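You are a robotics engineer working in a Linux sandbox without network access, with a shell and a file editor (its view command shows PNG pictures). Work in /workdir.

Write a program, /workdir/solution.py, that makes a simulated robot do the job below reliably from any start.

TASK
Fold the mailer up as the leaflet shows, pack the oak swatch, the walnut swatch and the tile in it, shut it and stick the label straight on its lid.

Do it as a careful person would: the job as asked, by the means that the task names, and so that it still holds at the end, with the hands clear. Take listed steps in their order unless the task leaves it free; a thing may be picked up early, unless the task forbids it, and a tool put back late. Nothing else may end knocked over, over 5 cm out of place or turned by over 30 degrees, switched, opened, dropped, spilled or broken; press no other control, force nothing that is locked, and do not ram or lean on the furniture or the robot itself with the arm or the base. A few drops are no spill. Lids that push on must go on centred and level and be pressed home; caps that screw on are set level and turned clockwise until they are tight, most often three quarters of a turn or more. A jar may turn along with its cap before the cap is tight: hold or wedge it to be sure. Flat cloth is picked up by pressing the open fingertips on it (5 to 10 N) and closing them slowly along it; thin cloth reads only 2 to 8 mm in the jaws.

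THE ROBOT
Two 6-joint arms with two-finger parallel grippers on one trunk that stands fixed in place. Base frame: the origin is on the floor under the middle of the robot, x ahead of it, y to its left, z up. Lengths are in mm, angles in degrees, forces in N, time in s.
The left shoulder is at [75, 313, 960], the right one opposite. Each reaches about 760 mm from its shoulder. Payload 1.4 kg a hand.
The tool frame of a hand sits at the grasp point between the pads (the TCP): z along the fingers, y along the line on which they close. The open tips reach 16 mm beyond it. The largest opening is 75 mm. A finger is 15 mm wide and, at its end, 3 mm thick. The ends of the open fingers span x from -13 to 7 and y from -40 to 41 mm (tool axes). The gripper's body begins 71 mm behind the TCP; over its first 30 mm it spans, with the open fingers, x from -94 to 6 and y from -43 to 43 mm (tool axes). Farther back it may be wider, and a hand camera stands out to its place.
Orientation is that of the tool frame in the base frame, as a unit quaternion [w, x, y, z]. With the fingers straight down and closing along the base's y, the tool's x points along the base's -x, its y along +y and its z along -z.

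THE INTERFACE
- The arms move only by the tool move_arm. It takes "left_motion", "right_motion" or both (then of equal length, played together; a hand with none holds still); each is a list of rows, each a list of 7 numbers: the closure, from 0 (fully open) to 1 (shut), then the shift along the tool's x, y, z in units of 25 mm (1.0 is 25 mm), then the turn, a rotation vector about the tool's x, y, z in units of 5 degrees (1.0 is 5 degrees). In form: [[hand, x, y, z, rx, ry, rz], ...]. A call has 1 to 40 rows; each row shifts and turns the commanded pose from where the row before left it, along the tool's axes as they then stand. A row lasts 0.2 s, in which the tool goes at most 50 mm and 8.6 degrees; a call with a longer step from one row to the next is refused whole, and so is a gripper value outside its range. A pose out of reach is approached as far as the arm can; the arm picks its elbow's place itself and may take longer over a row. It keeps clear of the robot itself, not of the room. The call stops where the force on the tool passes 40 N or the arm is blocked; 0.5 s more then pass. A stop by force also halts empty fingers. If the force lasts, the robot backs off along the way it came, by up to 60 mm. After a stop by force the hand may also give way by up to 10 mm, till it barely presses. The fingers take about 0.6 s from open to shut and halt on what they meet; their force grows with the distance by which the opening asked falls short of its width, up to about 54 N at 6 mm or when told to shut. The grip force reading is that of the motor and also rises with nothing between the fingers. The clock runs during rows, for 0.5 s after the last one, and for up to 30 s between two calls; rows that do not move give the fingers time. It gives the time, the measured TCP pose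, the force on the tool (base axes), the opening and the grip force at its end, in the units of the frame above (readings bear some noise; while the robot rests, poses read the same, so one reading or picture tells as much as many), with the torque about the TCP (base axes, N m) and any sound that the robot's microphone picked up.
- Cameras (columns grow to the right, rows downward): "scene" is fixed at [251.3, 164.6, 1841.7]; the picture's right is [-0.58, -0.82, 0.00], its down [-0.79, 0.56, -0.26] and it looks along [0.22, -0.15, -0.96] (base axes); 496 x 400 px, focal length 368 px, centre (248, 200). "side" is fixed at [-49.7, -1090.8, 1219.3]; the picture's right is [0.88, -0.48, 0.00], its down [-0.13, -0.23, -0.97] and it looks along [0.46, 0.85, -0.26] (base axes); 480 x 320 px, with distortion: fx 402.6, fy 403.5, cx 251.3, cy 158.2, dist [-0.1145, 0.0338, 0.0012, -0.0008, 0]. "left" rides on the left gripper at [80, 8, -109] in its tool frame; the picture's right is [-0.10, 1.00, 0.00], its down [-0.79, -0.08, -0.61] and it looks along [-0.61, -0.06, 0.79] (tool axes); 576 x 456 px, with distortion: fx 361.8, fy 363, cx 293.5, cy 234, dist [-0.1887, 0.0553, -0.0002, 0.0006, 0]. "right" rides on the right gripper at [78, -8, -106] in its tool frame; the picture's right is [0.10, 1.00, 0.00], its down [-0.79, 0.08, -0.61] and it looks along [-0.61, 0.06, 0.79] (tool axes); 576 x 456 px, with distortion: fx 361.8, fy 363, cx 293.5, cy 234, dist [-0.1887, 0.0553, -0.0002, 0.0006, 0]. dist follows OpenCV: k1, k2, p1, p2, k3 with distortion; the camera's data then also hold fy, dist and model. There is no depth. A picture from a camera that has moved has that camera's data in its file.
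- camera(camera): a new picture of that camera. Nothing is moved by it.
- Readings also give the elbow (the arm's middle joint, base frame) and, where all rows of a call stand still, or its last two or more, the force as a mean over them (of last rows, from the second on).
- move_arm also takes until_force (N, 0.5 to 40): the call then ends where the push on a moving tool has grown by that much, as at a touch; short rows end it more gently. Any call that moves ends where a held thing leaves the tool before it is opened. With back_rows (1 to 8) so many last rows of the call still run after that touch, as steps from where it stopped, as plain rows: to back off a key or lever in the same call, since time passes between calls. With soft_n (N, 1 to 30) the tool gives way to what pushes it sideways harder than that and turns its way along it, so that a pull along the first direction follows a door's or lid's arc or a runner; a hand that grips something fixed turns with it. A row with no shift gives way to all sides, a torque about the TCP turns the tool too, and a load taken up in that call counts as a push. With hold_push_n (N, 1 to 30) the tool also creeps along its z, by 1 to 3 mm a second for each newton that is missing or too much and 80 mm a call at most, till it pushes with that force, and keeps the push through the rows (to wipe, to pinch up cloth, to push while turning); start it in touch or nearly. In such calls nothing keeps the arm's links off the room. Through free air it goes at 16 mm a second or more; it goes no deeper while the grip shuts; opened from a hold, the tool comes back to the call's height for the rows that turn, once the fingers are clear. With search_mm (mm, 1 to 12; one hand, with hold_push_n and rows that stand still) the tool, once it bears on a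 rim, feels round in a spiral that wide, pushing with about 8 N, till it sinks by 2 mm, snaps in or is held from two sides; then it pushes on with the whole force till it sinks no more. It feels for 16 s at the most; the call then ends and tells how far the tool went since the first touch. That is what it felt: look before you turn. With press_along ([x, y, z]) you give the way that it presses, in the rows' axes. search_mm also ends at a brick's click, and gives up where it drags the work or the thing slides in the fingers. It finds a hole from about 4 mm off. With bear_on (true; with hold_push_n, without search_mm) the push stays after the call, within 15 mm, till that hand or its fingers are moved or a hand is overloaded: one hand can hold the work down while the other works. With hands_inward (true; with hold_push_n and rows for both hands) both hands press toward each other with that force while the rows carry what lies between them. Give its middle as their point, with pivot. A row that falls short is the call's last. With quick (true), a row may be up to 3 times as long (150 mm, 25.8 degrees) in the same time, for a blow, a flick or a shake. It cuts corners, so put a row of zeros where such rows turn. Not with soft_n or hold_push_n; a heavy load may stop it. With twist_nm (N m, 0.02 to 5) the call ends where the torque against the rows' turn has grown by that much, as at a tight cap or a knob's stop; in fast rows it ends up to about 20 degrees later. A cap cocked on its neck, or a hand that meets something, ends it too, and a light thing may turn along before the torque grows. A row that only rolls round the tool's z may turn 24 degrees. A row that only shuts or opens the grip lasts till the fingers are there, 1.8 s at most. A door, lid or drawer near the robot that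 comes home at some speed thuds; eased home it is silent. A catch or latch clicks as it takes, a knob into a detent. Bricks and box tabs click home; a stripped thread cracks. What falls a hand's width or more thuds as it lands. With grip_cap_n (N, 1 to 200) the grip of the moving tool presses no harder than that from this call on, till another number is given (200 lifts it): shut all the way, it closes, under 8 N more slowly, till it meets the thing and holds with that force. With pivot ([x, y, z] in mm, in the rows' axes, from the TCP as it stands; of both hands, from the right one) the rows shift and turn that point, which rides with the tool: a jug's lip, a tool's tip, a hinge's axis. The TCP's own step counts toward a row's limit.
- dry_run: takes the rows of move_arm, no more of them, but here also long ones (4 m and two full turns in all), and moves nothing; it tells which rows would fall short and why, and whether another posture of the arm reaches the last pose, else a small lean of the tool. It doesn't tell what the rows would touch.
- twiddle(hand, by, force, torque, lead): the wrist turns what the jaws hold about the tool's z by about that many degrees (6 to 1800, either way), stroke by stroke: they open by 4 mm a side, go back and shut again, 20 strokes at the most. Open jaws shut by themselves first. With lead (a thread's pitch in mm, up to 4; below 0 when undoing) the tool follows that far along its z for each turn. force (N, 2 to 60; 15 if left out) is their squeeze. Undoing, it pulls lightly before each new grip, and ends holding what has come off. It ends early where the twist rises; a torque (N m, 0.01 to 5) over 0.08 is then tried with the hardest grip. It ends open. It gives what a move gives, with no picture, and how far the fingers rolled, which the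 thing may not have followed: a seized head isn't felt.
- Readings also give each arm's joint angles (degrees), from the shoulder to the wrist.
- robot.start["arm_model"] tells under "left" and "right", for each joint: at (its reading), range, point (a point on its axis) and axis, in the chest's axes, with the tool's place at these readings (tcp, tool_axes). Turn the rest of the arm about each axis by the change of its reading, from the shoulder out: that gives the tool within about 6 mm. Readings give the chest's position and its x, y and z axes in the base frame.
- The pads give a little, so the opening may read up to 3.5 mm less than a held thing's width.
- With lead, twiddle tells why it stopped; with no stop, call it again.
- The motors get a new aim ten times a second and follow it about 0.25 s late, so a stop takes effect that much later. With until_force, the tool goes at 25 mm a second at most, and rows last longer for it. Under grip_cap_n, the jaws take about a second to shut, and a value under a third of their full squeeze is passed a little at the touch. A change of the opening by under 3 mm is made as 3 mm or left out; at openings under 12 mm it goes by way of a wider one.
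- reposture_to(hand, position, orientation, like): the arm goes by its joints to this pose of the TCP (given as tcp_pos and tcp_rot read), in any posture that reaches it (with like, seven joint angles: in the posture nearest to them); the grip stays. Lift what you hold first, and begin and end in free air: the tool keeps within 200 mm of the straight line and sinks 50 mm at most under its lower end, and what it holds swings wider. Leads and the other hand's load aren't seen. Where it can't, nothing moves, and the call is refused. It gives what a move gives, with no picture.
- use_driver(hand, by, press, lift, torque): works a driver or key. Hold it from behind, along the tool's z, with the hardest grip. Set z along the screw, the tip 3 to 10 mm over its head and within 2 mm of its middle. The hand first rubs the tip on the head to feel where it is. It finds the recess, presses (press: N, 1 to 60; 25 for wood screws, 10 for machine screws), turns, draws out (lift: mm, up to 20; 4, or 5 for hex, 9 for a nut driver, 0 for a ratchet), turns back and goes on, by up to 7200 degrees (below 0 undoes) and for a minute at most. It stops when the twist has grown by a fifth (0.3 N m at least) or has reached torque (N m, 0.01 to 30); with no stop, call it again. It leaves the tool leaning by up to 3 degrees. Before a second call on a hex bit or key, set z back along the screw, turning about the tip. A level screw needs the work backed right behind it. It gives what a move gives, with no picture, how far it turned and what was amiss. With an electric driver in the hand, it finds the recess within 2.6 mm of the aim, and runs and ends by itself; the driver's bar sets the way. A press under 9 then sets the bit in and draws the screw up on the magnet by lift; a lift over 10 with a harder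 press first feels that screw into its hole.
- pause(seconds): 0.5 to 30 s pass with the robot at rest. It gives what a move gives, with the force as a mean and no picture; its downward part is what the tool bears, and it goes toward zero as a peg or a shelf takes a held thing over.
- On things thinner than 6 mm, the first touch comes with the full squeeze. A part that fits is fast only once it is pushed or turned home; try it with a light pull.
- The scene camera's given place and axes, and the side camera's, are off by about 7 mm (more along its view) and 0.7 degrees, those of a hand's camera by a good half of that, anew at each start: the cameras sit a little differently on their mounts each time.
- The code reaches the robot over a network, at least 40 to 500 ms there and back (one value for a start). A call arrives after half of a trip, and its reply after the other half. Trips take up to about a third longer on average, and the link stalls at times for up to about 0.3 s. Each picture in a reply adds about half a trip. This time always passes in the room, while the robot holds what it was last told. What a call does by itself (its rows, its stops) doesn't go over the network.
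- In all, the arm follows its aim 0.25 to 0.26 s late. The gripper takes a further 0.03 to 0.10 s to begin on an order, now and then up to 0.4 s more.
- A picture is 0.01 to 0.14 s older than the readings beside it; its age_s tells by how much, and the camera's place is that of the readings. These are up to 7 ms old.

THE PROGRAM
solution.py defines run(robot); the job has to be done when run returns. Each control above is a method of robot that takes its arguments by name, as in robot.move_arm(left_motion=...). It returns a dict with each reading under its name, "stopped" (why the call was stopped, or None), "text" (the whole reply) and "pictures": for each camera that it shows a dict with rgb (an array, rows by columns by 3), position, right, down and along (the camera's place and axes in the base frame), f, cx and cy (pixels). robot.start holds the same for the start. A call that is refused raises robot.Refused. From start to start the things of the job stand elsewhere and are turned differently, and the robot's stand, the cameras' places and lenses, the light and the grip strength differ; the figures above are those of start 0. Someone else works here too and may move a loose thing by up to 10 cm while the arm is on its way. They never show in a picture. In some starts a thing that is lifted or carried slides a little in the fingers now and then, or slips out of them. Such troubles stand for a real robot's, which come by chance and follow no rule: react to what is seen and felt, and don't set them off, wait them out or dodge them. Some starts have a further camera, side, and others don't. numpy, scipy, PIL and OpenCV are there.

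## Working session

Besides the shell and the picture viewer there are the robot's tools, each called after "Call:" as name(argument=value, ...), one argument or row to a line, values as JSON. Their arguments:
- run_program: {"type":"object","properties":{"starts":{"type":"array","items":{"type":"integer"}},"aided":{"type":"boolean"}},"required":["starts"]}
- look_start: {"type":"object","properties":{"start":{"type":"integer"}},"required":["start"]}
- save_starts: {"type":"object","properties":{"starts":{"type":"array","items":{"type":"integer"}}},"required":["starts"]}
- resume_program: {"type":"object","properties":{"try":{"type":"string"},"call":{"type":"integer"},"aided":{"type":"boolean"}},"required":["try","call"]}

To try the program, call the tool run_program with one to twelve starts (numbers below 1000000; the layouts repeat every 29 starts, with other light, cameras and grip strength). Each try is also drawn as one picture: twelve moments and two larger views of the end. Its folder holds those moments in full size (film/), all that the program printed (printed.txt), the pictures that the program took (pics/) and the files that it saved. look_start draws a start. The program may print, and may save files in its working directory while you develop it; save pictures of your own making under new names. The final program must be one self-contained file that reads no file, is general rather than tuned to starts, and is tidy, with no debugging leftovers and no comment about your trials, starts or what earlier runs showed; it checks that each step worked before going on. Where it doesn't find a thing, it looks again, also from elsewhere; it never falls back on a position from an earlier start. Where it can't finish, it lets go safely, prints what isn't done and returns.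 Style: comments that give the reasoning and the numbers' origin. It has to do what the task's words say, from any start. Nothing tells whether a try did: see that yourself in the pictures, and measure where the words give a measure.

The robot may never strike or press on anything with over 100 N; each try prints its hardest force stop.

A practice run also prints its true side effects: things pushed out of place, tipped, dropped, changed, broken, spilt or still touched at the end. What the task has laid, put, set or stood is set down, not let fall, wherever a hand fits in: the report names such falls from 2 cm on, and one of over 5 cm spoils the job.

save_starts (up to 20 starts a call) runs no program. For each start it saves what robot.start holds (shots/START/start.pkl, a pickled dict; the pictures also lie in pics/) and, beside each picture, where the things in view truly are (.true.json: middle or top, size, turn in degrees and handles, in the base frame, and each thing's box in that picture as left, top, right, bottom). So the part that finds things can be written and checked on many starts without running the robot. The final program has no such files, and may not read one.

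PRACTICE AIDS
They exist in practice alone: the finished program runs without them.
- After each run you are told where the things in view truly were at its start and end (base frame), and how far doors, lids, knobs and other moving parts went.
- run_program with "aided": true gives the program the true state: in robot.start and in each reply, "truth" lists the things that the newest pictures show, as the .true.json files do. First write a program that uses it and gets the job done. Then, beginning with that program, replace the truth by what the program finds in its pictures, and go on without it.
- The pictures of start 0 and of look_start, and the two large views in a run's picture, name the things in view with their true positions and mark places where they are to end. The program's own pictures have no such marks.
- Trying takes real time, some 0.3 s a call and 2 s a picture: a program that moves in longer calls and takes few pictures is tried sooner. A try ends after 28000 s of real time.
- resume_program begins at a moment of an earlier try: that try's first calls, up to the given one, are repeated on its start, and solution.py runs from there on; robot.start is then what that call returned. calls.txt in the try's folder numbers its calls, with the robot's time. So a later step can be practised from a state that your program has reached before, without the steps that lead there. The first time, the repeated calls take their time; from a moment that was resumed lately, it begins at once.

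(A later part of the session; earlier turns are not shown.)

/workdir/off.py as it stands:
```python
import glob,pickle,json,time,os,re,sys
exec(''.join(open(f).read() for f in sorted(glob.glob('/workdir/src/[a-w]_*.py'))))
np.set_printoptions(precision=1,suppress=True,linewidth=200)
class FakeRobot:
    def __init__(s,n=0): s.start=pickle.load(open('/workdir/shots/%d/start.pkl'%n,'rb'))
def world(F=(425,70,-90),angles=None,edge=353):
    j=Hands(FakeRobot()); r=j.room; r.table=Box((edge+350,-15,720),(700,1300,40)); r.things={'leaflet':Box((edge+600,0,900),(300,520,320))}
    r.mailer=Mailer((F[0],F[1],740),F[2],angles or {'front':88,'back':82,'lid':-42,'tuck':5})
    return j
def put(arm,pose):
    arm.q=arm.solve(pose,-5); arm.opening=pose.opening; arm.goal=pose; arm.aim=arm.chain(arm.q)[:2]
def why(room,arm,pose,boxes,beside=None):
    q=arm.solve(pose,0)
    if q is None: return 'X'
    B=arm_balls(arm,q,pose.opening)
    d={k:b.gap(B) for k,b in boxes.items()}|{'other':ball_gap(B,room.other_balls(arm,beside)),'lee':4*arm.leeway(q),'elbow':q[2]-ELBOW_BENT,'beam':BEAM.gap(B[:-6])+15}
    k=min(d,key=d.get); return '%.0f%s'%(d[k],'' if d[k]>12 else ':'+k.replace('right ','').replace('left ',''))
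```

```bash
cd /workdir && cat src/e_shape.py src/m_job.py
```

```text
# ---------------------------------------------------------------- room for the hands

# A finger's sections from its tip up, measured in side views: tool z, its back in x, its thickness.
FINGER = ((16, -8, 3), (3, -18, 6), (-10, -28, 9), (-19, -37, 13), (-28, -47, 19), (-37, -66, 26),
          (-45, -94, 33), (-58, -94, 33))
# The hand as balls (x, y, z, radius) in tool axes: the shut fingers; the body, wrist and camera.
FINGER_BALLS = np.array([(x, side * (y + 1e-6), z, 0) for z, back, thick in FINGER for side in (-1, 1)
                         for x in np.linspace(back, 7, 2 + int((7 - back) / 12))
                         for y in np.linspace(0, thick, 2 + int(thick / 12))])
BODY_BALLS = np.array([(x, y, -72, 12) for x in np.linspace(-84, -4, 6) for y in np.linspace(-42, 42, 6)]
                      + [(-CRANK, 0, z, 31) for z in range(-95, -200, -20)] + [(-80, y, -92, 14) for y in (-16, 16)]
                      + [(x, 0, -120, 5) for x in range(-10, 80, 10)] + [(90, y, -117, 19) for y in (-8, 8)], float)
ELBOW_BENT = 28     # a straighter arm reads small torques as large forces, and is stopped


def finger_points(opening):
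    """Points on both fingers, from the middle between their tips, in tool axes."""
    return FINGER_BALLS[:, :3] - TIP + np.outer(np.sign(FINGER_BALLS[:, 1]), Y) * max(opening, 0) / 2


def arm_balls(arm, q, opening):
    """Fingers, hand, wrist and forearm as balls in the room."""
    read, _, points, axes = arm.chain(q)
    p, R = arm.truly(q)
    points = points + p - read
    motor = [[*(points[4] + arm.side * axes[4] * d), 38] for d in (0, 20, 40, 58)]
    links = [[*(points[3] + (other - points[3]) * t), 40]
             for other, steps in ((points[4], (.5,)), (points[2], (0, .15, .3, .45, .6, .8, 1))) for t in steps]
    return np.vstack([np.c_[p + (finger_points(opening) + TIP) @ R.T, FINGER_BALLS[:, 3]],
                      np.c_[p + BODY_BALLS[:, :3] @ R.T, BODY_BALLS[:, 3]], motor, links])


def whole_arm(arm):
    """The arm as it stands, as balls, with its upper arm."""
    shoulder, elbow = arm.chain(arm.q)[2][1:3]
    return np.vstack([arm_balls(arm, arm.q, arm.opening),
                      [[*(shoulder + (elbow - shoulder) * t), 60] for t in np.linspace(0, 1, 8)]])


def ball_gap(a, b):
    """The least distance between two sets of balls."""
    square = (a[:, :3] ** 2).sum(1)[:, None] + (b[:, :3] ** 2).sum(1) - 2 * a[:, :3] @ b[:, :3].T
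    return float((np.sqrt(np.maximum(square, 0)) - a[:, 3:] - b[:, 3]).min())


class Box:
    def __init__(self, centre, size, axes=np.eye(3)):
        self.centre, self.half, self.axes = np.array(centre, float), np.array(size, float) / 2, axes

    @property
    def yaw(self):
        return bearing(self.axes[:, 0])

    def distance(self, points):
        """From the box's surface; below zero inside."""
        beyond = np.abs((points - self.centre) @ self.axes) - self.half
        return np.linalg.norm(np.maximum(beyond, 0), axis=-1) + np.minimum(beyond.max(-1), 0)

    def gap(self, balls):
        return float((self.distance(balls[:, :3]) - balls[:, 3]).min())


# The beam that the arms stand on, 20 mm larger all round: the robot keeps clear of it by its own readings.
BEAM = Box((30, 0, 803), (280, 920, 104))


class Sheet:
    """One of the mailer's panels where it stands."""

    BEYOND = [cv2.distanceTransform((PANEL_MAP != i).astype(np.uint8), cv2.DIST_L2, 5) for i in range(len(NAMES))]

    def __init__(self, index, axes, shift):
        self.beyond, self.axes, self.shift = self.BEYOND[index], axes, shift

    def gap(self, balls):
        u, v, w = ((balls[:, :3] - self.shift) @ self.axes + (240.5, 130.5, 0)).T
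        column, row = np.clip(u, 0, 479), np.clip(v, 0, 439)
        aside = self.beyond[row.astype(int), column.astype(int)] + np.hypot(u - column, v - row)
        return float((np.hypot(aside, w) - CARD / 2 - balls[:, 3]).min())


def sheets(mailer):
    return {name: Sheet(i, R, t) for i, (name, R, t) in enumerate(zip(NAMES, *mailer.frames()))}


class Room:
    """What the hands have to keep clear of, and ways round it."""

    def __init__(self, body):
        self.body = body
        self.table = None       # a Box
        self.things = {}        # name: Box of the feeder, the leaflet and the samples
        self.mailer = None

    @property
    def top(self):
        return self.table.centre[2] + self.table.half[2]

    @property
    def edge(self):
        return self.table.centre[0] - self.table.half[0]

    def obstacles(self, mailer=None):
        mailer = mailer or self.mailer
        return {"table": self.table} | self.things | (sheets(mailer) if mailer else {})

    def other_balls(self, arm, pose=None):
        """The other arm as it stands, or as it would at the pose."""
        other = self.body.other(arm)
        q = other.solve(pose, spare=-3) if pose else other.q
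        return arm_balls(other, q, (pose or other).opening)

    @staticmethod
    def clearance(arm, q, opening, boxes, other, touching=()):
        """The arm's least distance from anything; its fingers may touch what touching names."""
        balls = arm_balls(arm, q, opening)
        gaps = [BEAM.gap(balls[:-6]) + 15, ball_gap(balls, other) - 5]
        gaps += [box.gap(balls[len(FINGER_BALLS) * (name in touching):]) for name, box in boxes.items()]
        return min(gaps)

    def margin(self, arm, poses, touching=(), beside=None, boxes=None):
        """The least clearance over the poses; a degree of a joint's leeway counts as 4 mm."""
        boxes = self.obstacles() if boxes is None else boxes
        other, least = self.other_balls(arm, beside), np.inf
        for pose in poses:
            q = arm.solve(pose, spare=0)
            if q is None:
                return -np.inf
            aim = q + arm.yielding(q, pose)
            least = min(least, 4 * arm.leeway(q), 4 * arm.leeway(aim), min(q[2], aim[2]) - ELBOW_BENT,
                        self.clearance(arm, q, pose.opening, boxes, other, touching))
            if pose.push.any():
                least = min(least, self.clearance(arm, aim, pose.opening, {}, other))
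        return least

    def way_clearance(self, arm, poses, boxes, other, enough):
        """The least clearance on a swing through the poses, leaving out its very ends."""
        q, way = arm.q, []
        for pose in poses:
            aim = arm.solve(pose, spare=1 if pose is poses[-1] else 5)
            if aim is None:
                return -np.inf
            way += [(a, pose.opening) for a in self.body.between(arm, q, aim, step=22, angle=10)]
            q = aim
        least = np.inf
        for q, opening in way[:-1]:
            least = min(least, self.clearance(arm, q, max(opening, arm.opening), boxes, other))
            if least < enough:
                break
        return least

    def travel(self, arm, pose, least=3, ample=22):
        """Swing through free air to the pose, by the first way that is well clear or else the clearest."""
        boxes, other, here = self.obstacles(), self.other_balls(arm), arm.at().but(opening=arm.goal.opening)

        def raised(end, height):
            """Above that end of the way; drawn in toward the shoulder where it would be out of reach."""
            inward = unit((arm.shoulder - end.p) * (1, 1, 0))
            for drawn in (0, 20, 40, 70):
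                over = end.but(Z * max(height - end.p[2], 0) + inward * drawn)
                q = arm.solve(over, spare=5)
                if q is not None and q[2] > ELBOW_BENT:
                    break
            return over

        ways = [[pose]] + [[raised(here, height), raised(pose, height), pose]
                           for height in self.top + vec(70, 120, 170, 230)]
        for leaving in (raised(here, self.top + 120), raised(here, self.top + 200), here.but(Y * 100 * arm.side),
                        here.back(60)):
            ways += [[leaving, *between, raised(pose, self.top + height), pose] for height in (120, 200)
                     for between in ([], [arm.home().but(opening=pose.opening)])]
        # By the joints the tips go along an arc; more stations keep them near the straight lines.
        ways += [[a.toward(b, t).but(opening=pose.opening) for a, b in zip([here] + way, way) for t in (.3, .6, 1)]
                 for way in ways]
        least = min(least, self.clearance(arm, arm.q, arm.opening, boxes, other) - 2)
        best, chosen = least, None
        for way in ways:
            clearance = self.way_clearance(arm, way, boxes, other, best)
            if clearance > best + 2 * bool(chosen):
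                best, chosen = clearance, way
            if best >= ample:
                break
        if not chosen:
            raise Trouble("no free way for the %s hand" % arm.name)
        if not self.body.swing(arm, *chosen, rest=1):
            raise Trouble("the %s hand met something on its way" % arm.name)


def bearing_on(point, R, way, opening=0.0, force=0.0):
    """The pose in which the fingertips' foremost corner along that way is at the point and pushes."""
    corners = finger_points(opening)[FINGER_BALLS[:, 2] == TIP[2]] @ R.T
    ahead = corners @ way
    corner = corners[ahead > ahead.max() - .3].mean(0)
    return Pose(point - corner, R, opening, force * way, np.cross(corner, force * way))

# ---------------------------------------------------------------- what is still to do

# name; the stage, which has its own place on the table; the method and its arguments; the creases that it bends
Step = namedtuple("Step", "name stage method arguments creases", defaults=((), ()))


class Leaflet(Labeller):
    def lacking(self):
        """The leaflet's steps that the mailer still lacks, in their order."""
        angle = self.mailer.angles
        if max(angle["left outer"], angle["right outer"]) < 45:
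            if angle["front"] < STARTED:
                yield Step("lift the front wall's edge", "walls", "start_flap", ["front"], ["front"])
            if angle["front"] < 80:
                yield Step("fold up the front wall", "walls", "fold_front", (), ["front"])
            if angle["back"] < 25 and angle["tuck"] < STARTED:
                yield Step("lift the tuck flap's edge", "walls", "start_flap", ["tuck"], ["tuck"])
            if angle["back"] < 62:
                yield Step("fold up the back wall", "walls", "fold_back", (), ["back", "lid", "tuck"])
        for side in ("right", "left"):
            ears = [ear for ear in (side + " front ear", side + " back ear") if angle[ear] < 74]
            if ears and angle[side + " outer"] < 45:
                yield Step("fold in the %s ears" % side, "ears", "fold_ears", (side, ears), ears)
        for side in ("left", "right"):
            outer, top, inner = parts = [side + part for part in (" outer", " top", " inner")]
            if angle[outer] < 75 or angle[top] + angle[inner] < 150:
                yield Step("roll up the %s side wall" % side, side, "roll_side", [side], parts)
        for name in SAMPLES:
            if name not in self.packed:
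                yield Step("pack the " + name, "lid", "pack", [name])
            elif "tile" not in self.packed and name + " nudged" not in self.done:
                yield Step("push the %s outward" % name, "lid", "nudge", [name])
        if "gathered" not in self.done and angle["lid"] < 20:
            yield Step("push the samples together", "lid", "gather")
        if angle["lid"] < 80:
            if angle["lid"] < -14:
                yield Step("raise the lid", "lid", "raise_lid", (), ["lid"])
            for side in ("left", "right"):
                if angle[side + " wing"] < 83:
                    yield Step("fold in the %s wing" % side, "lid", "fold_wing", [side], ["lid", side + " wing"])
            if angle["tuck"] < 62:
                yield Step("fold in the tuck flap", "lid", "fold_tuck", (), ["lid", "tuck"])
            yield Step("shut the lid", "lid", "shut_lid", (), ["lid", "tuck"])
        if not self.laid:
            yield Step("lay the label on the lid", "lid", "stick_label")
        if "smoothed" not in self.done:
            yield Step("press the label on", "lid", "smooth_label")

    def perform(self, step):
        getattr(self, step.method)(*step.arguments)


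class StillBody(Body):
    """Stands in for the arms: moves nothing, and notes the least margin of all the poses that it is given."""

    def __init__(self, body, room):
        self.left, self.right = self.arms = [copy(arm) for arm in body.arms]
        self.room, self.least, self.heard = room, np.inf, ""
        self.things = {}

    def move(self, arm, *poses, **options):
        for pose in poses[::-2]:
            self.note(arm, pose)
        arm.q, arm.goal, arm.opening = arm.solve(poses[-1], spare=0), poses[-1], poses[-1].opening
        return True

    def note(self, arm, pose):
        margin = self.room.margin(arm, [pose], boxes=self.things)
        self.least = min(margin, self.least)
        if margin < -30:
            raise Trouble("out of reach")

    def move_both(self, goals, **options):
        return all([self.move(arm, *poses) for arm, poses in goals.items()])

    def settle(self, *arms, **options):
        return 0

    def pause(self, seconds):
        pass


class Rehearsal(Leaflet):
    """Goes through a stage in thought, with the mailer at some place."""

    def __init__(self, job, place):
        self.room = copy(job.room)
        self.room.mailer = Mailer(place.origin, place.yaw, job.mailer.angles)
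        self.room.things = {name: box for name, box in job.room.things.items() if name not in SAMPLES}
        self.room.body = self.body = StillBody(job.body, self.room)
        self.left, self.right = self.body.arms
        self.packed, self.done = dict.fromkeys(SAMPLES), set(job.done)
        self.label, self.laid, self.label_grip = job.label, None, None

    def travel(self, arm, pose):
        self.body.move(arm, pose)

    def label_slip(self, grip, slope):
        return np.zeros(3), 0

    def margin(self, stage):
        """The least clearance or leeway in it. Feeder and leaflet count as 10 mm larger all round."""
        self.body.things = {name: Box(box.centre, 2 * box.half + 20, box.axes) for name, box in self.room.things.items()}
        rim = rim_points(self.mailer, slice(None), np.zeros(len(RIM_OWNER)))[0]
        self.body.least = min([box.distance(rim).min() for box in self.body.things.values()]
                              + [self.mailer.origin[0] - self.room.edge - 30])
        try:
            for step in [step for step in self.lacking() if step.stage == stage]:
                for arm in self.body.arms:
                    arm.q, arm.goal = arm.solve(arm.home()), arm.home()
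                if "label" in step.name:
                    self.body.things = {}
                self.perform(step)
        except Trouble:
            return -np.inf
        return self.body.least
```

```bash
cd /workdir && grep -h "reach" runs/0[67]*/log.txt | cut -c1-260 | sort | uniq | tail -12; cat lg4.sh; cat ed.py; cat jb.py; cat lk.py | head -60
```

```text
!! #294 left hand out of reach, approached as far as the arm can row 3 (row 3: the arm would meet the robot's body; short by 13.0 mm and 0.0 degrees)
!! #388 left hand out of reach, approached as far as the arm can row 4 (row 4: joint 4 at its end (1 is at the shoulder); short by 6.0 mm and 0.0 degrees)
!! #472 right hand out of reach, approached as far as the arm can row 20 (row 20: the arm would meet the robot's body; short by 17.0 mm and 0.0 degrees)
!! #476 right hand out of reach, approached as far as the arm can row 2 (row 2: the arm would meet the robot's body; short by 11.0 mm and 0.0 degrees)
!! FAILED the left hand can't reach [364. 104. 992.]
!! FAILED the right hand can't reach [ 328. -295. 1014.]
#!/bin/bash
# compact step log of the last run (or of run $1)
n=${1:-$(ls /workdir/runs | tail -1 | cut -c1-3)}
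for d in /workdir/runs/${n}_*; do echo "== $(basename $d)"; python3 - "$d" <<'PY'
import re,sys
last={};out=[]
for l in open(sys.argv[1]+'/log.txt'):
    l=re.sub(r'-0([] ])',r'0\1',re.sub(r'\.( |\])',r'\1',re.sub(r' +',' ',re.sub(r'\[ +','[',l.rstrip()))))
    if l.startswith('>>'):
        t=re.sub(r'\b(the|fold|in|up|into place|swatch|aside|wall|side|flap|mailer|blank|to place)\b ?','',l[3:]); out.append(re.sub(r'\[.*','',t).strip())
    elif l.startswith('look') and out:
        h,m=l.rsplit('|',1); A=dict(re.findall(r' (\w+)[=~](-?\d+)',h))
        ch=['%s=%s'%(k,A.get(k,'0')) for k in dict.fromkeys(list(A)+list(last)) if abs(int(A.get(k,0))-int(last.get(k,0)))>=3]
        for c in ch: k,v=c.split('='); last[k]=v
        o=[round(float(x)) for x in re.findall(r'-?[\d.]+',m.split('off')[1])]
        out[-1]+=' '+' '.join(ch)+(' off%s'%o if max(map(abs,o))>7 else '')+(' @'+' '.join(m.split()[:2]+m.split()[3:4]) if 0 else '')
    elif l.startswith('!!') and out:
        if 'heard:' in l or 'trouble' in l and 'stopped in' in l: continue
        if 'force on the tool' in l and 'trouble' not in l: out[-1]+=' F'+re.search(r'#\d+',l)[0][1:]+l.split('(')[1][0]; continue
        if 'held thing left' in l: continue
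        l=re.sub(r'stopped stopped in row \d+ |\(the readings.*|; the commanded.*|the force on the tool passed its limit at|the ','',l[3:]); out[-1]+=' <'+l[:70]+'>'
    elif l.startswith('=='): out.append(l[:120])
print('; '.join(out))
PY
grep -A60 Traceback $d/printed.txt | tail -3; done; date +%H:%M
def sub(p,*pairs):
    p='/workdir/src/'+p if '/' not in p else p
    s=open(p).read()
    for a,b in zip(pairs[::2],pairs[1::2]):
        assert a in s,(p,a)
        s=s.replace(a,b)
    open(p,'w').write(s)
def cut(p,a,b,new):
    p='/workdir/src/'+p
    s=open(p).read(); i=s.index(a); k=s.index(b,i) if b else len(s)
    open(p,'w').write(s[:i]+new+s[k:])
from off import *
exec(open('src/x_dev.py').read().split('class Dev')[0])
def job(run,pat):
    f=sorted(glob.glob('runs/%s/st/%s_look.pkl'%(run,pat)))[0]; x=dec(pickle.load(open(f,'rb'))); j=Job(FakeRobot())
    j.__dict__.update(x['job']); j.room.__dict__.update(x['room'])
    for a in j.body.arms: a.__dict__.update(x[a.name])
    return j
if __name__=='__main__':
  for run,call,stage in (('071_start3',180,'walls'),('071_start2',310,'ears'),('071_start2',394,'left'),('071_start2',464,'right'),('071_start2',565,'lid')):
    j=job(run,call); P=j.usual_place(stage); print(stage,j.mailer.origin,'%.0f'%j.mailer.yaw,{k:np.round(v.origin[:2]).tolist()+[v.yaw] for k,v in j.places.items() if k==stage},['%d:%.0f'%(x,j.margin_at(P.shifted(x-P.origin[0],0,0),stage)) for x in range(376,430,8)])
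    if stage=='walls': print(['%.0f'%min(BEAM.gap(arm_balls(j.left,j.left.solve(j.wall_grip(j.left,Mailer((x,30,740),0).toward(Mailer((392,15,740),-89),t)).but(Z*22),spare=0),0)[:-6]) for t in (0,.1,.2,.4)) for x in range(376,430,8)])
from off import *
def files(pat='067_*'):
    return sorted(glob.glob('/workdir/runs/%s/look_*.pkl'%pat),key=lambda f:(f.split('/')[3],int(f.split('/')[4].split('_')[1])))
def mkview(v):
    V=View(v['data']); V.eye,V.axes=v['eye'],v['axes']; V.hidden=np.unpackbits(v['hidden'])[:V.light.size].reshape(V.light.shape)>0
    V.doubt=vec(1,1,1,.05,.05,.05) if v['cam']=='scene' else vec(1.2,1.2,1.2,.2,.2,.2)
    take_table_colour(V,740.); V.cam=v['cam']; V.slack=.2 if V.cam=='scene' else 1.5; return V
def load(f):
    d=pickle.load(open(f,'rb')); d['V']=[mkview(v) for v in d['views']]; d['T']=Mailer(*d['true']); d['G']=Mailer(*d['guess']); return d
def draw(V,M,size=(400,300),over=True,around=None,img=None):
    P=V.pixels(rim_points(around or M,slice(None),np.zeros(len(RIM_OWNER)))[0]); lo,hi=np.nanmin(P,0),np.nanmax(P,0)
    H,W=V.light.shape; lo=np.maximum(lo,0); hi=np.minimum(hi,(W,H)); k=min(size/(hi-lo+12)); c=(lo+hi)/2
    A=np.array([[k,0,size[0]/2-k*c[0]],[0,k,size[1]/2-k*c[1]]]); im=cv2.warpAffine(V.rgb if img is None else img,A,size,flags=cv2.INTER_CUBIC)
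    if over:
        X3=rim_points(M,slice(None),np.zeros(len(RIM_OWNER)))[0]; far=M.hit(V.eye,X3-V.eye)[1]
        for p in (V.pixels(X3[far>.985])@A[:,:2].T+A[:,2]):
            if np.isfinite(p).all(): cv2.circle(im,np.round(p).astype(int).tolist(),0,(0,255,0),-1)
    return im
def sheet(rows,name):
    from PIL import Image
    Image.fromarray(np.vstack([np.hstack(r) for r in rows])).save('/workdir/v/'+name+'.png')
```

```bash
cd /workdir && cat src/f_find.py
```

```text
# ---------------------------------------------------------------- finding things

SAMPLES = ("oak swatch", "walnut swatch", "tile")
SAMPLE, LABEL, FEEDER, TABLE = vec(70, 45, 16), vec(80, 70, .3), vec(120, 118, 76), vec(700, 1300, 40)
FEEDER_BEHIND = 48      # its middle from the label's, toward the label's top line
TABLE_TOP = 740.0       # to begin with; the hand cameras measure it


def ramp(x, zero, one):
    return np.clip((x - zero) / (one - zero), 0, 1)


def rectangle(size, centre=(0, 0)):
    return np.array([(-1, -1), (1, -1), (1, 1), (-1, 1)]) * size[:2] / 2 + centre


class Ground:
    """A picture laid out on a level plane, with its colours taken relative to the bare table's."""

    def __init__(self, view, centre, half, cell):
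        x, y = (middle + np.arange(-reach, reach + cell / 2, cell) for middle, reach in zip(centre, half))
        self.points = np.stack([*np.meshgrid(x, y, indexing="ij"), np.full((len(x), len(y)), centre[2])], -1)
        self.view, self.cell, self.pixels = view, cell, view.pixels(self.points)
        self.warm = sample(view.masked(view.warmth), self.pixels) - view.table_warmth
        self.yellow = sample(view.masked(view.yellow), self.pixels) - view.table_yellow
        self.bright = sample(view.masked(view.grey), self.pixels) / view.table_grey

    def bare(self, table, mailer, things):
        """The cells in which the camera should see the table and nothing else that is known."""
        eye, points = self.view.eye, self.points
        rays = (points - eye) / (eye[2] - points[..., 2:])
        taken = mailer.hit(eye, rays.reshape(-1, 3))[0].reshape(points.shape[:2]) >= 0
        for box in things.values():
            for z in np.linspace(-.9, .9, 5) * box.half[2] + box.centre[2]:
                taken |= box.distance(eye + rays * (eye[2] - z)) < 0
        taken = cv2.dilate(taken.astype(np.uint8), np.ones((int(4 / self.cell) * 2 + 1,) * 2)) > 0
        return ~taken & (np.abs(points - table.centre) < table.half - 4)[..., :2].all(-1)

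    def template(self, outlines, yaw):
        reach = int(max(np.linalg.norm(outline, axis=1).max() for outline in outlines) / self.cell) + 8
        mask = np.zeros((2 * reach + 1,) * 2, np.uint8)
        for outline in outlines:
            cells = outline @ turn(Z * yaw)[1::-1, :2].T / self.cell + reach
            cv2.fillPoly(mask, [np.round(cells * 16).astype(np.int32)], 1, shift=4)
        return mask

    def match(self, likeness, outlines, yaws, around=4):
        """Where the shape is most like the thing, and the cells around it least: score (1 at best), place, yaw."""
        signed, best = np.nan_to_num(likeness - .5).astype(np.float32), (-np.inf, None, None)
        for yaw in yaws:
            inside = self.template(outlines, yaw)
            ring = cv2.dilate(inside, cv2.getStructuringElement(cv2.MORPH_ELLIPSE, (2 * around + 1,) * 2)) - inside
            kernel = (inside / inside.sum() - ring / ring.sum()).astype(np.float32)
            score = cv2.filter2D(signed, -1, kernel, borderType=cv2.BORDER_CONSTANT)
            if score.max() > best[0]:
                best = float(score.max()), self.points[np.unravel_index(score.argmax(), score.shape)], float(yaw)
        return best


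def take_table_colour(view, z):
    """The table fills most of the ground before the robot, and is the bluest broad thing on it."""
    x, y = np.meshgrid(np.arange(370, 680, 6.), np.arange(-560, 560, 6.))
    pixels = view.pixels(np.stack([x, y, np.full_like(x, z)], -1))
    warmth, yellow, grey = (sample(view.masked(each), pixels) for each in (view.warmth, view.yellow, view.grey))
    lit = grey > .6 * np.nanpercentile(np.r_[grey.ravel(), 0], 75)
    if lit.sum() < 30:
        warmth, yellow, grey, lit = view.warmth, view.yellow, view.grey, view.light > .5 * np.percentile(view.light, 75)
    bare = lit & (warmth < np.percentile(warmth[lit], 10) + .06)
    view.table_warmth, view.table_yellow, view.table_grey = (np.median(each[bare]) for each in (warmth, yellow, grey))


def whole_table(view, z, cell):
    return Ground(view, vec(560, 0, z), (460, 800), cell)


def find_table(view, z):
    """It stands square to the robot."""
    ground = whole_table(view, z, 4)
    bare = ramp(ground.warm, .06, .02) * ramp(ground.bright, .5, .7)
    score, place, _ = ground.match(bare, [rectangle(TABLE)], [0], 7)
    return Box(place - Z * TABLE[2] / 2, TABLE) if score > .15 else None


def find_blank(view, z):
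    ground = whole_table(view, z, 5)
    outlines = [np.array(panel[3]) for panel in PANELS.values()]
    score, place, yaw = ground.match(ramp(ground.warm, .08, .18), outlines, range(0, 360, 3), 6)
    return Mailer(place, yaw) if score > .55 else None


def find_leaflet(view, table, mailer):
    """The broad patch of paper on the table. It leans back, so its foot is the patch's near edge."""
    ground = whole_table(view, mailer.origin[2], 4)
    paper = (ground.warm > .045) & ground.bare(table, mailer, {})
    paper = cv2.morphologyEx(paper.astype(np.uint8), cv2.MORPH_OPEN, np.ones((17, 17)))
    count, labels, stats, _ = cv2.connectedComponentsWithStats(paper)
    if count < 2:
        return None
    patch = labels == 1 + stats[1:, cv2.CC_STAT_AREA].argmax()
    columns = np.flatnonzero(patch.any(0))
    near = ground.points[patch.argmax(0)[columns], columns]
    axes = turn(-Z * np.degrees(np.arctan(siegelslopes(near[:, 0], near[:, 1])[0])))
    foot, own = np.median(near @ axes[:, 0]), ground.points[patch] @ axes
    across = own[own[:, 0] < foot + 50, 1]
    # It is 430 mm wide: what is not seen of that may be at either end.
    return Box(axes @ (foot + 120, (across.min() + across.max()) / 2, mailer.origin[2] + 160),
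               (250, max(np.ptp(across), 860 - np.ptp(across)) + 16, 320), axes)


def sample_likeness(warm, bright, name):
    """How much each place looks like that sample's top. The woods carry a white sticker."""
    white = ramp(bright, 1.1, 1.35) * ramp(warm, .22, .14)
    oak = ramp(warm, .12, .22) * ramp(bright, .62, .8)
    walnut = ramp(warm, .09, .17) * ramp(bright, .8, .66) * ramp(bright, .24, .34)
    if name == "tile":
        return np.maximum(white, .5 * ramp(warm, .04, .07) * ramp(warm, .22, .14) * ramp(bright, .4, .6))
    return np.maximum(oak if name == "oak swatch" else walnut, .45 * white)


def find_sample(ground, name, free):
    """free marks the cells where it may lie."""
    likeness = np.where(free, sample_likeness(ground.warm, ground.bright, name), 0)
    if name == "tile":
        # Close over its dark flecks.
        closed = cv2.morphologyEx(np.nan_to_num(likeness), cv2.MORPH_CLOSE, np.ones((int(5 / ground.cell) * 2 + 1,) * 2))
        likeness = np.where(np.isnan(likeness), np.nan, closed)
    score, place, yaw = ground.match(likeness, [rectangle(SAMPLE)], range(0, 180, 5), int(10 / ground.cell))
    return Box(place - Z * SAMPLE[2] / 2, SAMPLE, turn(Z * yaw)), score


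def find_packed(views, mailer, name):
    """A sample on the box's floor, from all the views that see in. The floor is as dark as walnut, but more yellow."""
    total, count = 0, 1e-9
    for view in views:
        ground = Ground(view, mailer.point(0, 0, CARD + SAMPLE[2]), (115, 115), 2)
        warm, bright, points = ground.warm, ground.bright, ground.points.reshape(-1, 3)
        white = ramp(warm, .2, .14) * ramp(bright, .6, .8)
        likeness = {"oak swatch": np.maximum(ramp(warm, .26, .31) * ramp(bright, .58, .74), .45 * white),
                    "walnut swatch": np.maximum(ramp(ground.yellow / np.maximum(warm, .1), .56, .46)
                                                * ramp(warm, .13, .19) * ramp(bright, .7, .58), .45 * white),
                    "tile": ramp(warm, .2, .14)}[name]
        seen = (mailer.hit(view.eye, points - view.eye)[1] > 1) & (np.abs(mailer.own(points)) < (84, 54, 60)).all(1)
        seen = seen.reshape(warm.shape) & np.isfinite(warm)
        total, count = total + np.where(seen, likeness, 0), count + seen
    score, place, yaw = ground.match(total / count, [rectangle(SAMPLE)], range(0, 180, 5), 3)
    return Box(place - Z * SAMPLE[2] / 2, SAMPLE, turn(Z * yaw)), score


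def hidden_share(view, box, margin):
    """How much of the box's top, with a margin round it, the robot hides or the picture leaves out."""
    own = np.stack(np.meshgrid(np.linspace(-1, 1, 11), np.linspace(-1, 1, 11), [1]), -1) * (box.half + (margin, margin, 0))
    return np.isnan(sample(view.masked(view.grey), view.pixels(box.centre + own.reshape(-1, 3) @ box.axes.T))).mean()


def whiteness(view):
    return view.masked(ramp(view.grey / view.table_grey, 1.0, 1.4))


def find_label(ground):
    """White, with the bar code at its foot and the dark feeder behind its head."""
    white = cv2.morphologyEx(np.nan_to_num(ramp(ground.bright, 1.15, 1.4) * ramp(ground.warm, .16, .1)),
                             cv2.MORPH_CLOSE, np.ones((int(12 / ground.cell),) * 2))
    score, place, yaw = ground.match(white, [rectangle(LABEL)], range(0, 180, 3), int(10 / ground.cell))

    def dark(box, behind, size):
        part = Box(box.centre + behind * box.axes[:, 1], (*size, 2), box.axes).distance(ground.points) < 0
        return -np.nan_to_num(ground.bright[part], nan=1).sum() / max(part.sum(), 1)

    turned = [Box(place, LABEL, turn(Z * (yaw + quarter))) for quarter in range(0, 360, 90)]
    return max(turned, key=lambda box: dark(box, 70, (90, 50)) + 2 * dark(box, -17, (50, 14))), score


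def fit_top(view, image, box, reaches):
    """Shift and turn a box till its top's rim lies where the image falls; None if much of it is not seen."""
    corners = rectangle(2 * box.half)
    own = np.array([(*(a + (b - a) * t), box.half[2]) for a, b in zip(corners, np.roll(corners, -1, 0))
                    for t in np.linspace(.1, .9, 12)])
    along = np.repeat([X, Y, -X, -Y], 12, 0)

    def moved(x):
        return Box(box.centre + (x[0], x[1], 0), 2 * box.half, turn(Z * x[2]) @ box.axes)

    def rim(x, offset=0):
        return view.pixels(moved(x).centre + (own + offset) @ moved(x).axes.T)

    change = np.zeros(3)
    for reach in reaches:
        pixels = rim(change)
        normals = (rim(change, along) - pixels)[:, ::-1] * (1, -1)
        normals *= np.sign(((rim(change, np.cross(along, Z)) - pixels) * normals).sum(1, keepdims=True))
        normals /= np.linalg.norm(normals, axis=1, keepdims=True)
        offsets, falls = find_steps(image, pixels, normals, reach)
        good = np.nan_to_num(falls) > .3
        if np.sum(good.reshape(4, -1).sum(1) >= 4) < 3:
            return None
        found = pixels + offsets[:, None] * normals
        change = least_squares(lambda x: np.nan_to_num(((rim(x) - found) * normals).sum(1)[good]), change,
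                               loss="cauchy", f_scale=reach / 4).x
    return moved(change)
```

```bash
cd /workdir && grep -l "out of reach" runs/*/log.txt | tail; ls runs/071_start2 | head -8; grep -h "reach" runs/*/log.txt | grep -v "FAILED\|trouble" | cut -c1-230 | sort | uniq | head -20; cat src/h_move.py
```

```text
runs/018_start0/log.txt
runs/031_start14/log.txt
runs/064_start0/log.txt
runs/071_start2/log.txt
runs/071_start3/log.txt
calls.txt
film
film.png
in_073_park.pkl
in_093_park.pkl
in_116_park.pkl
in_132_slide_once.pkl
in_147_start_flap.pkl
!! #10 every row is in reach 
!! #20 right hand out of reach, approached as far as the arm can row 10 (row 10: the arm would meet the other arm; short by 8.0 mm and 2.0 degrees)
!! #21 right hand out of reach, approached as far as the arm can row 1 (row 1: the arm would meet the other arm; short by 11.0 mm and 2.0 degrees)
!! #24 right hand out of reach, approached as far as the arm can row 1 (row 1: the arm would meet the other arm; short by 17.0 mm and 4.0 degrees)
!! #25 right hand out of reach, approached as far as the arm can row 1 (row 1: the arm would meet the other arm; short by 13.0 mm and 2.0 degrees)
!! #26 right hand out of reach, approached as far as the arm can row 1 (row 1: the arm would meet the other arm; short by 3.0 mm and 2.0 degrees)
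!! #27 right hand out of reach, approached as far as the arm can row 1 (row 1: the arm would meet the other arm; short by 11.0 mm and 1.0 degrees)
!! #294 left hand out of reach, approached as far as the arm can row 3 (row 3: the arm would meet the robot's body; short by 13.0 mm and 0.0 degrees)
!! #30 right hand out of reach, approached as far as the arm can row 1 (row 1: the arm would meet the other arm; short by 18.0 mm and 2.0 degrees)
!! #388 left hand out of reach, approached as far as the arm can row 4 (row 4: joint 4 at its end (1 is at the shoulder); short by 6.0 mm and 0.0 degrees)
!! #46 left hand out of reach, approached as far as the arm can row 8 (row 8: the arm would meet the robot's body; short by 5.0 mm and 3.0 degrees)
!! #47 right hand out of reach, approached as far as the arm can row 5 (row 5: the arm would meet the other arm; short by 4.0 mm and 5.0 degrees)
!! #472 right hand out of reach, approached as far as the arm can row 20 (row 20: the arm would meet the robot's body; short by 17.0 mm and 0.0 degrees)
!! #476 right hand out of reach, approached as far as the arm can row 2 (row 2: the arm would meet the robot's body; short by 11.0 mm and 0.0 degrees)
!! #48 right hand out of reach, approached as far as the arm can row 6 (row 6: the arm would meet the other arm; short by 3.0 mm and 1.0 degrees)
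!! #49 right hand out of reach, approached as far as the arm can row 1 (row 1: the arm would meet the other arm; short by 5.0 mm and 1.0 degrees)
!! #52 right hand out of reach, approached as far as the arm can row 1 (row 1: the arm would meet the other arm; short by 6.0 mm and 1.0 degrees)
!! #53 right hand out of reach, approached as far as the arm can row 1 (row 1: the arm would meet the other arm; short by 4.0 mm and 6.0 degrees)
!! #54 right hand out of reach, approached as far as the arm can row 3 (row 3: the arm would meet the other arm; short by 3.0 mm and 1.0 degrees)
!! #55 right hand out of reach, approached as far as the arm can row 1 (row 1: the arm would meet the other arm; short by 11.0 mm and 2.0 degrees)

# ---------------------------------------------------------------- making room

STROKE = vec(100, 100, 32)          # the most that one stroke shifts and turns the blank
GRIP_SPOTS = np.array([(u, v, CARD) for u in range(-210, 211, 30) for v in range(-90, 271, 30)
                       if PANEL_MAP[v + 116:v + 145, u + 226:u + 255].min() >= 0])


def strokes_between(a, b):
    return max(norm((b.origin - a.origin)[:2]) / STROKE[0], abs(b.yaw - a.yaw) / STROKE[2])


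def stations(route, per_stroke=4):
    """Places of the mailer along a route."""
    places = []
    for a, b in zip(route, route[1:]):
        count = int(np.ceil(per_stroke * strokes_between(a, b))) + 1
        places += [a.toward(b, (i + 1) / count) for i in range(count)]
    return places


def footprint(places):
    return np.vstack([place.origin + RIM_PLACE[::3] @ place.axes.T + Z * 8 for place in places])


class Mover(Looker):
    """Sets samples aside and slides the flat blank to where both hands can work on it."""

    def route(self, goal):
        """The shortest way for the blank that keeps it on the table and off the feeder and the leaflet."""
        room, start = self.room, self.mailer
        fixed = [box for name, box in room.things.items() if name not in SAMPLES]

        def clearance(places):
            rim = footprint(places)
            # The blank's weight centres 45 mm behind the middle of its floor.
            return min([box.distance(rim).min() for box in fixed]
                       + [place.point(0, 45)[0] - room.edge - 20 for place in places])

        short = wrap(goal.yaw - start.yaw)
        routes = []
        for swivel in (short, short - 360 * np.sign(short))[:1 + (abs(short) > 130)]:
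            end = Mailer(goal.origin, start.yaw + swivel, start.angles)
            routes += [[start, end]]
            routes += [[start, Mailer((x, y, goal.origin[2]), start.yaw + share * swivel), end]
                       for x in np.linspace(max(room.edge + 50, 340), min(room.edge + 200, 520), 5)
                       for y in range(-70, 180, 40) for share in (0, .25, .5, .75, 1)]
        routes.sort(key=lambda route: sum(map(strokes_between, route, route[1:])) + .2 * len(route))
        enough, best = min(25, clearance([start]) - 1, clearance([goal]) - 1), (-np.inf, None)
        for route in routes:
            best = max(best, (clearance(stations(route)), route), key=lambda each: each[0])
            if best[0] >= enough:
                break
        return best[1]

    def pressing(self, arm, spot, places):
        """Poses of shut fingers that ride on a spot of the blank through those places."""
        points = [place.point(*spot) for place in places]
        R = tool(arm.outward(np.mean(points, 0))[0] * .7, max(reaching(arm, p) for p in points))
        return [bearing_on(p, R, -Z) for p in points]

    def grip_spots(self, places):
        """Where both hands can press on the blank all through a stroke, well apart; None if nowhere."""
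        paths = np.array([place.origin + GRIP_SPOTS @ place.axes.T for place in places])
        usable = (paths[..., 0] > max(self.room.edge + 25, 300)).all(0)
        far = [np.linalg.norm((paths - arm.shoulder)[..., :2], axis=-1).max(0) for arm in self.body.arms]
        fit = [np.where(usable & (r < 590), -.4 * np.maximum(r - 450, 0)
                        - np.maximum(360 - paths[..., 0].min(0), 0), -np.inf) for r in far]
        apart = (paths[:, :, None, 1] - paths[:, None, :, 1]).min(0)
        score = np.where(apart > 140, fit[0][:, None] + fit[1] - np.abs(apart - 250) / 2, -np.inf)
        for flat in np.argsort(-score, axis=None)[:25]:
            i, j = np.unravel_index(flat, score.shape)
            if not np.isfinite(score[i, j]):
                break
            poses = {arm: self.pressing(arm, GRIP_SPOTS[k], places) for arm, k in zip(self.body.arms, (i, j))}
            boxes = self.room.things | {"table": self.room.table}
            if all(self.room.margin(arm, [pose, pose.but(Z * 40), self.dragging(pose, poses[arm])], ("table",),
                                    other, boxes) > 12
                   for arm in poses for pose, other in zip(poses[arm], poses[self.body.other(arm)])):
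                return poses
        return None

    @staticmethod
    def dragging(pose, path):
        way = path[-1].p - path[0].p
        return pose.but(push=(PRESS - 3) * (FRICTION * way / max(norm(way), 8) - Z))

    def slide_once(self, goal):
        """One stroke along the route: pressing fingertips grip the card a little better than the table does."""
        start, after = self.route(goal)[:2]
        whole = 1 / max(strokes_between(start, after), 1)
        for share in (whole, whole * .6, whole * .3):
            poses = self.grip_spots([start.toward(after, share * t) for t in (0, .5, 1)])
            if poses:
                break
        else:
            raise Trouble("the hands find no hold on the blank")
        self.press({arm: path[0] for arm, path in poses.items()}, PRESS - 3)
        self.body.move_both({arm: [self.dragging(pose, path) for pose in path] for arm, path in poses.items()},
                            step=12, rest=1)
        self.body.settle(*poses, within=5, rounds=2, only=(X, Y), most=15)
        self.lift_off(*poses)
        self.room.mailer = start.toward(after, share)

    def sample_grasp(self, name, tidy=False):
        """The best grasp across the sample's width, or None. One that is not tidy may be askew or off centre."""
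        box, arm, found = self.room.things[name], self.left, []
        out, _ = arm.outward(box.centre)
        along = out + wrap(box.yaw - out, 180)
        for heading in (along, along - 180 * np.sign(along - out)):
            for skew in (0,) if tidy else (0, 12, 24, 34):
                for tilt in (25, 31, 37) if tidy else (25, 31, 37, 43, 15, 5):
                    for back in (0,) if tidy else (0, 12, 22):
                        cost = skew + back + abs(tilt - 25) / 2 + abs(heading - out) / 10
                        place = box.centre - back * turn(Z * heading)[:, 0] - Z * (SAMPLE[2] / 2 - 3.5)
                        R = tool(heading - skew * np.sign(heading - out), tilt)
                        found.append((cost, Pose(place + Z * TIP_HALF * sin(tilt), R, 72 if skew else 66)))
        for _, pose in sorted(found, key=lambda each: each[0]):
            if self.room.margin(arm, [pose, pose.but(Z * 28)], (name, "table") + tuple(NAMES)) > 4:
                return pose
        return None

    def draw_nearer(self, name):
        """Hook the fingertips behind a sample that can't be gripped where it lies, and draw it toward the shoulder."""
        box, arm = self.room.things[name], self.left
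        out, far = arm.outward(box.centre)
        way = turn(Z * out)[:, 0]
        behind = box.centre + way * (np.abs(way @ box.axes) @ box.half + 18) - Z * 3
        for tilt in (30, 38, 46, 54):
            hook = bearing_on(behind, tool(out, tilt), -Z, 24)
            if far > 450 and self.room.margin(arm, [hook, hook.but(Z * 25)], (name, "table")) > 3:
                self.approach(arm, hook, Z * 25, within=2)
                self.move(arm, hook.but(-way * 85), hook.but(-way * 70 + Z * 30), step=10)
                self.room.things[name] = Box(box.centre - way * 70, SAMPLE, box.axes)
                return
        raise Trouble("the %s is out of reach" % name)

    def take_sample(self, name, pose):
        """Someone may have moved it while the hand was on its way, so look once more from just above it."""
        arm, box = self.left, self.room.things[name]
        self.travel(arm, pose.but(Z * 28))
        seen, score = find_sample(Ground(self.hand_view(arm), box.centre + Z * SAMPLE[2] / 2, (80, 80), 2), name, True)
        there = score > .25 and norm(seen.centre - box.centre) < 14 and abs(wrap(seen.yaw - box.yaw, 180)) < 20
        # If the scene camera has found it at the same place once again, that counts.
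        if not there and norm(self.doubted.get(name, 0) - box.centre) > 5:
            self.doubted[name] = box.centre
            del self.room.things[name]
            raise Trouble("the %s has been moved" % name)
        self.move(arm, pose, step=15, rest=1)
        self.body.settle(arm, within=1.5)
        self.move(arm, pose.but(opening=25), rest=4, grip_cap_n=10)
        self.move(arm, pose.but(opening=0), rest=1, grip_cap_n=200)
        del self.room.things[name]
        if not SAMPLE[1] - 6 < arm.opening < 66:
            self.move(arm, pose.but(), pose.but(Z * 28), step=15)
            raise Trouble("the fingers missed the " + name)
        self.taken_from = pose

    def check_held(self, name):
        if self.left.opening < SAMPLE[1] - 8:
            raise Trouble("the %s slipped out of the fingers" % name)

    def parking_place(self, name, busy):
        """The nearest free spot at which the left hand can take the sample up again with ease."""
        room, arm, box = self.room, self.left, self.room.things[name]
        others = [room.things[other].centre for other in SAMPLES if other != name and other in room.things]
        spots = np.array([(x, y, box.centre[2]) for x in np.arange(max(room.edge + 60, 350), 620, 15)
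                          for y in np.arange(250, room.table.centre[1] + room.table.half[1] - 60, 15)])
        spots = spots[np.linalg.norm((spots - arm.shoulder)[:, :2], axis=1) < 570]
        clear = np.linalg.norm(spots[:, None] - busy, axis=2).min(1)
        free = clear > 62
        for other in others:
            free &= np.linalg.norm(spots - other, axis=1) > 90
        cost = np.linalg.norm(spots - box.centre, axis=1) + 4 * np.maximum(100 - clear, 0)
        return spots[free][np.argsort(cost[free])]

    def park(self, name, busy):
        """Carry a sample aside, low over the table, and leave it pointing away from the shoulder."""
        room, arm, box = self.room, self.left, self.room.things[name]
        grasp = self.sample_grasp(name)
        if grasp is None:
            return self.draw_nearer(name)
        heading = bearing(grasp.R[:, 1]) - 90
        boxes = {key: each for key, each in room.obstacles().items() if key != name}
        for spot in self.parking_place(name, busy)[:60]:
            swivel = wrap(arm.outward(spot)[0] - heading)
            way = [grasp.swung(box.centre, Z * swivel * t).but((spot - box.centre) * t + Z * 28, 0)
                   for t in np.linspace(0, 1, 5)]
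            end = way[-1].but(-Z * 28, 60)
            if min(room.margin(arm, way[1:], boxes=boxes) + 4, room.margin(arm, [end], ("table",), boxes=boxes)) > 6:
                break
        else:
            raise Trouble("there is no room to set the %s aside" % name)
        self.take_sample(name, grasp)
        self.move(arm, *way, step=20)
        self.check_held(name)
        self.set_down(end, 60)
        self.move(arm, end.but(Z * 28), step=15)
        room.things[name] = Box(spot, SAMPLE, turn(Z * (box.yaw + swivel)))
```

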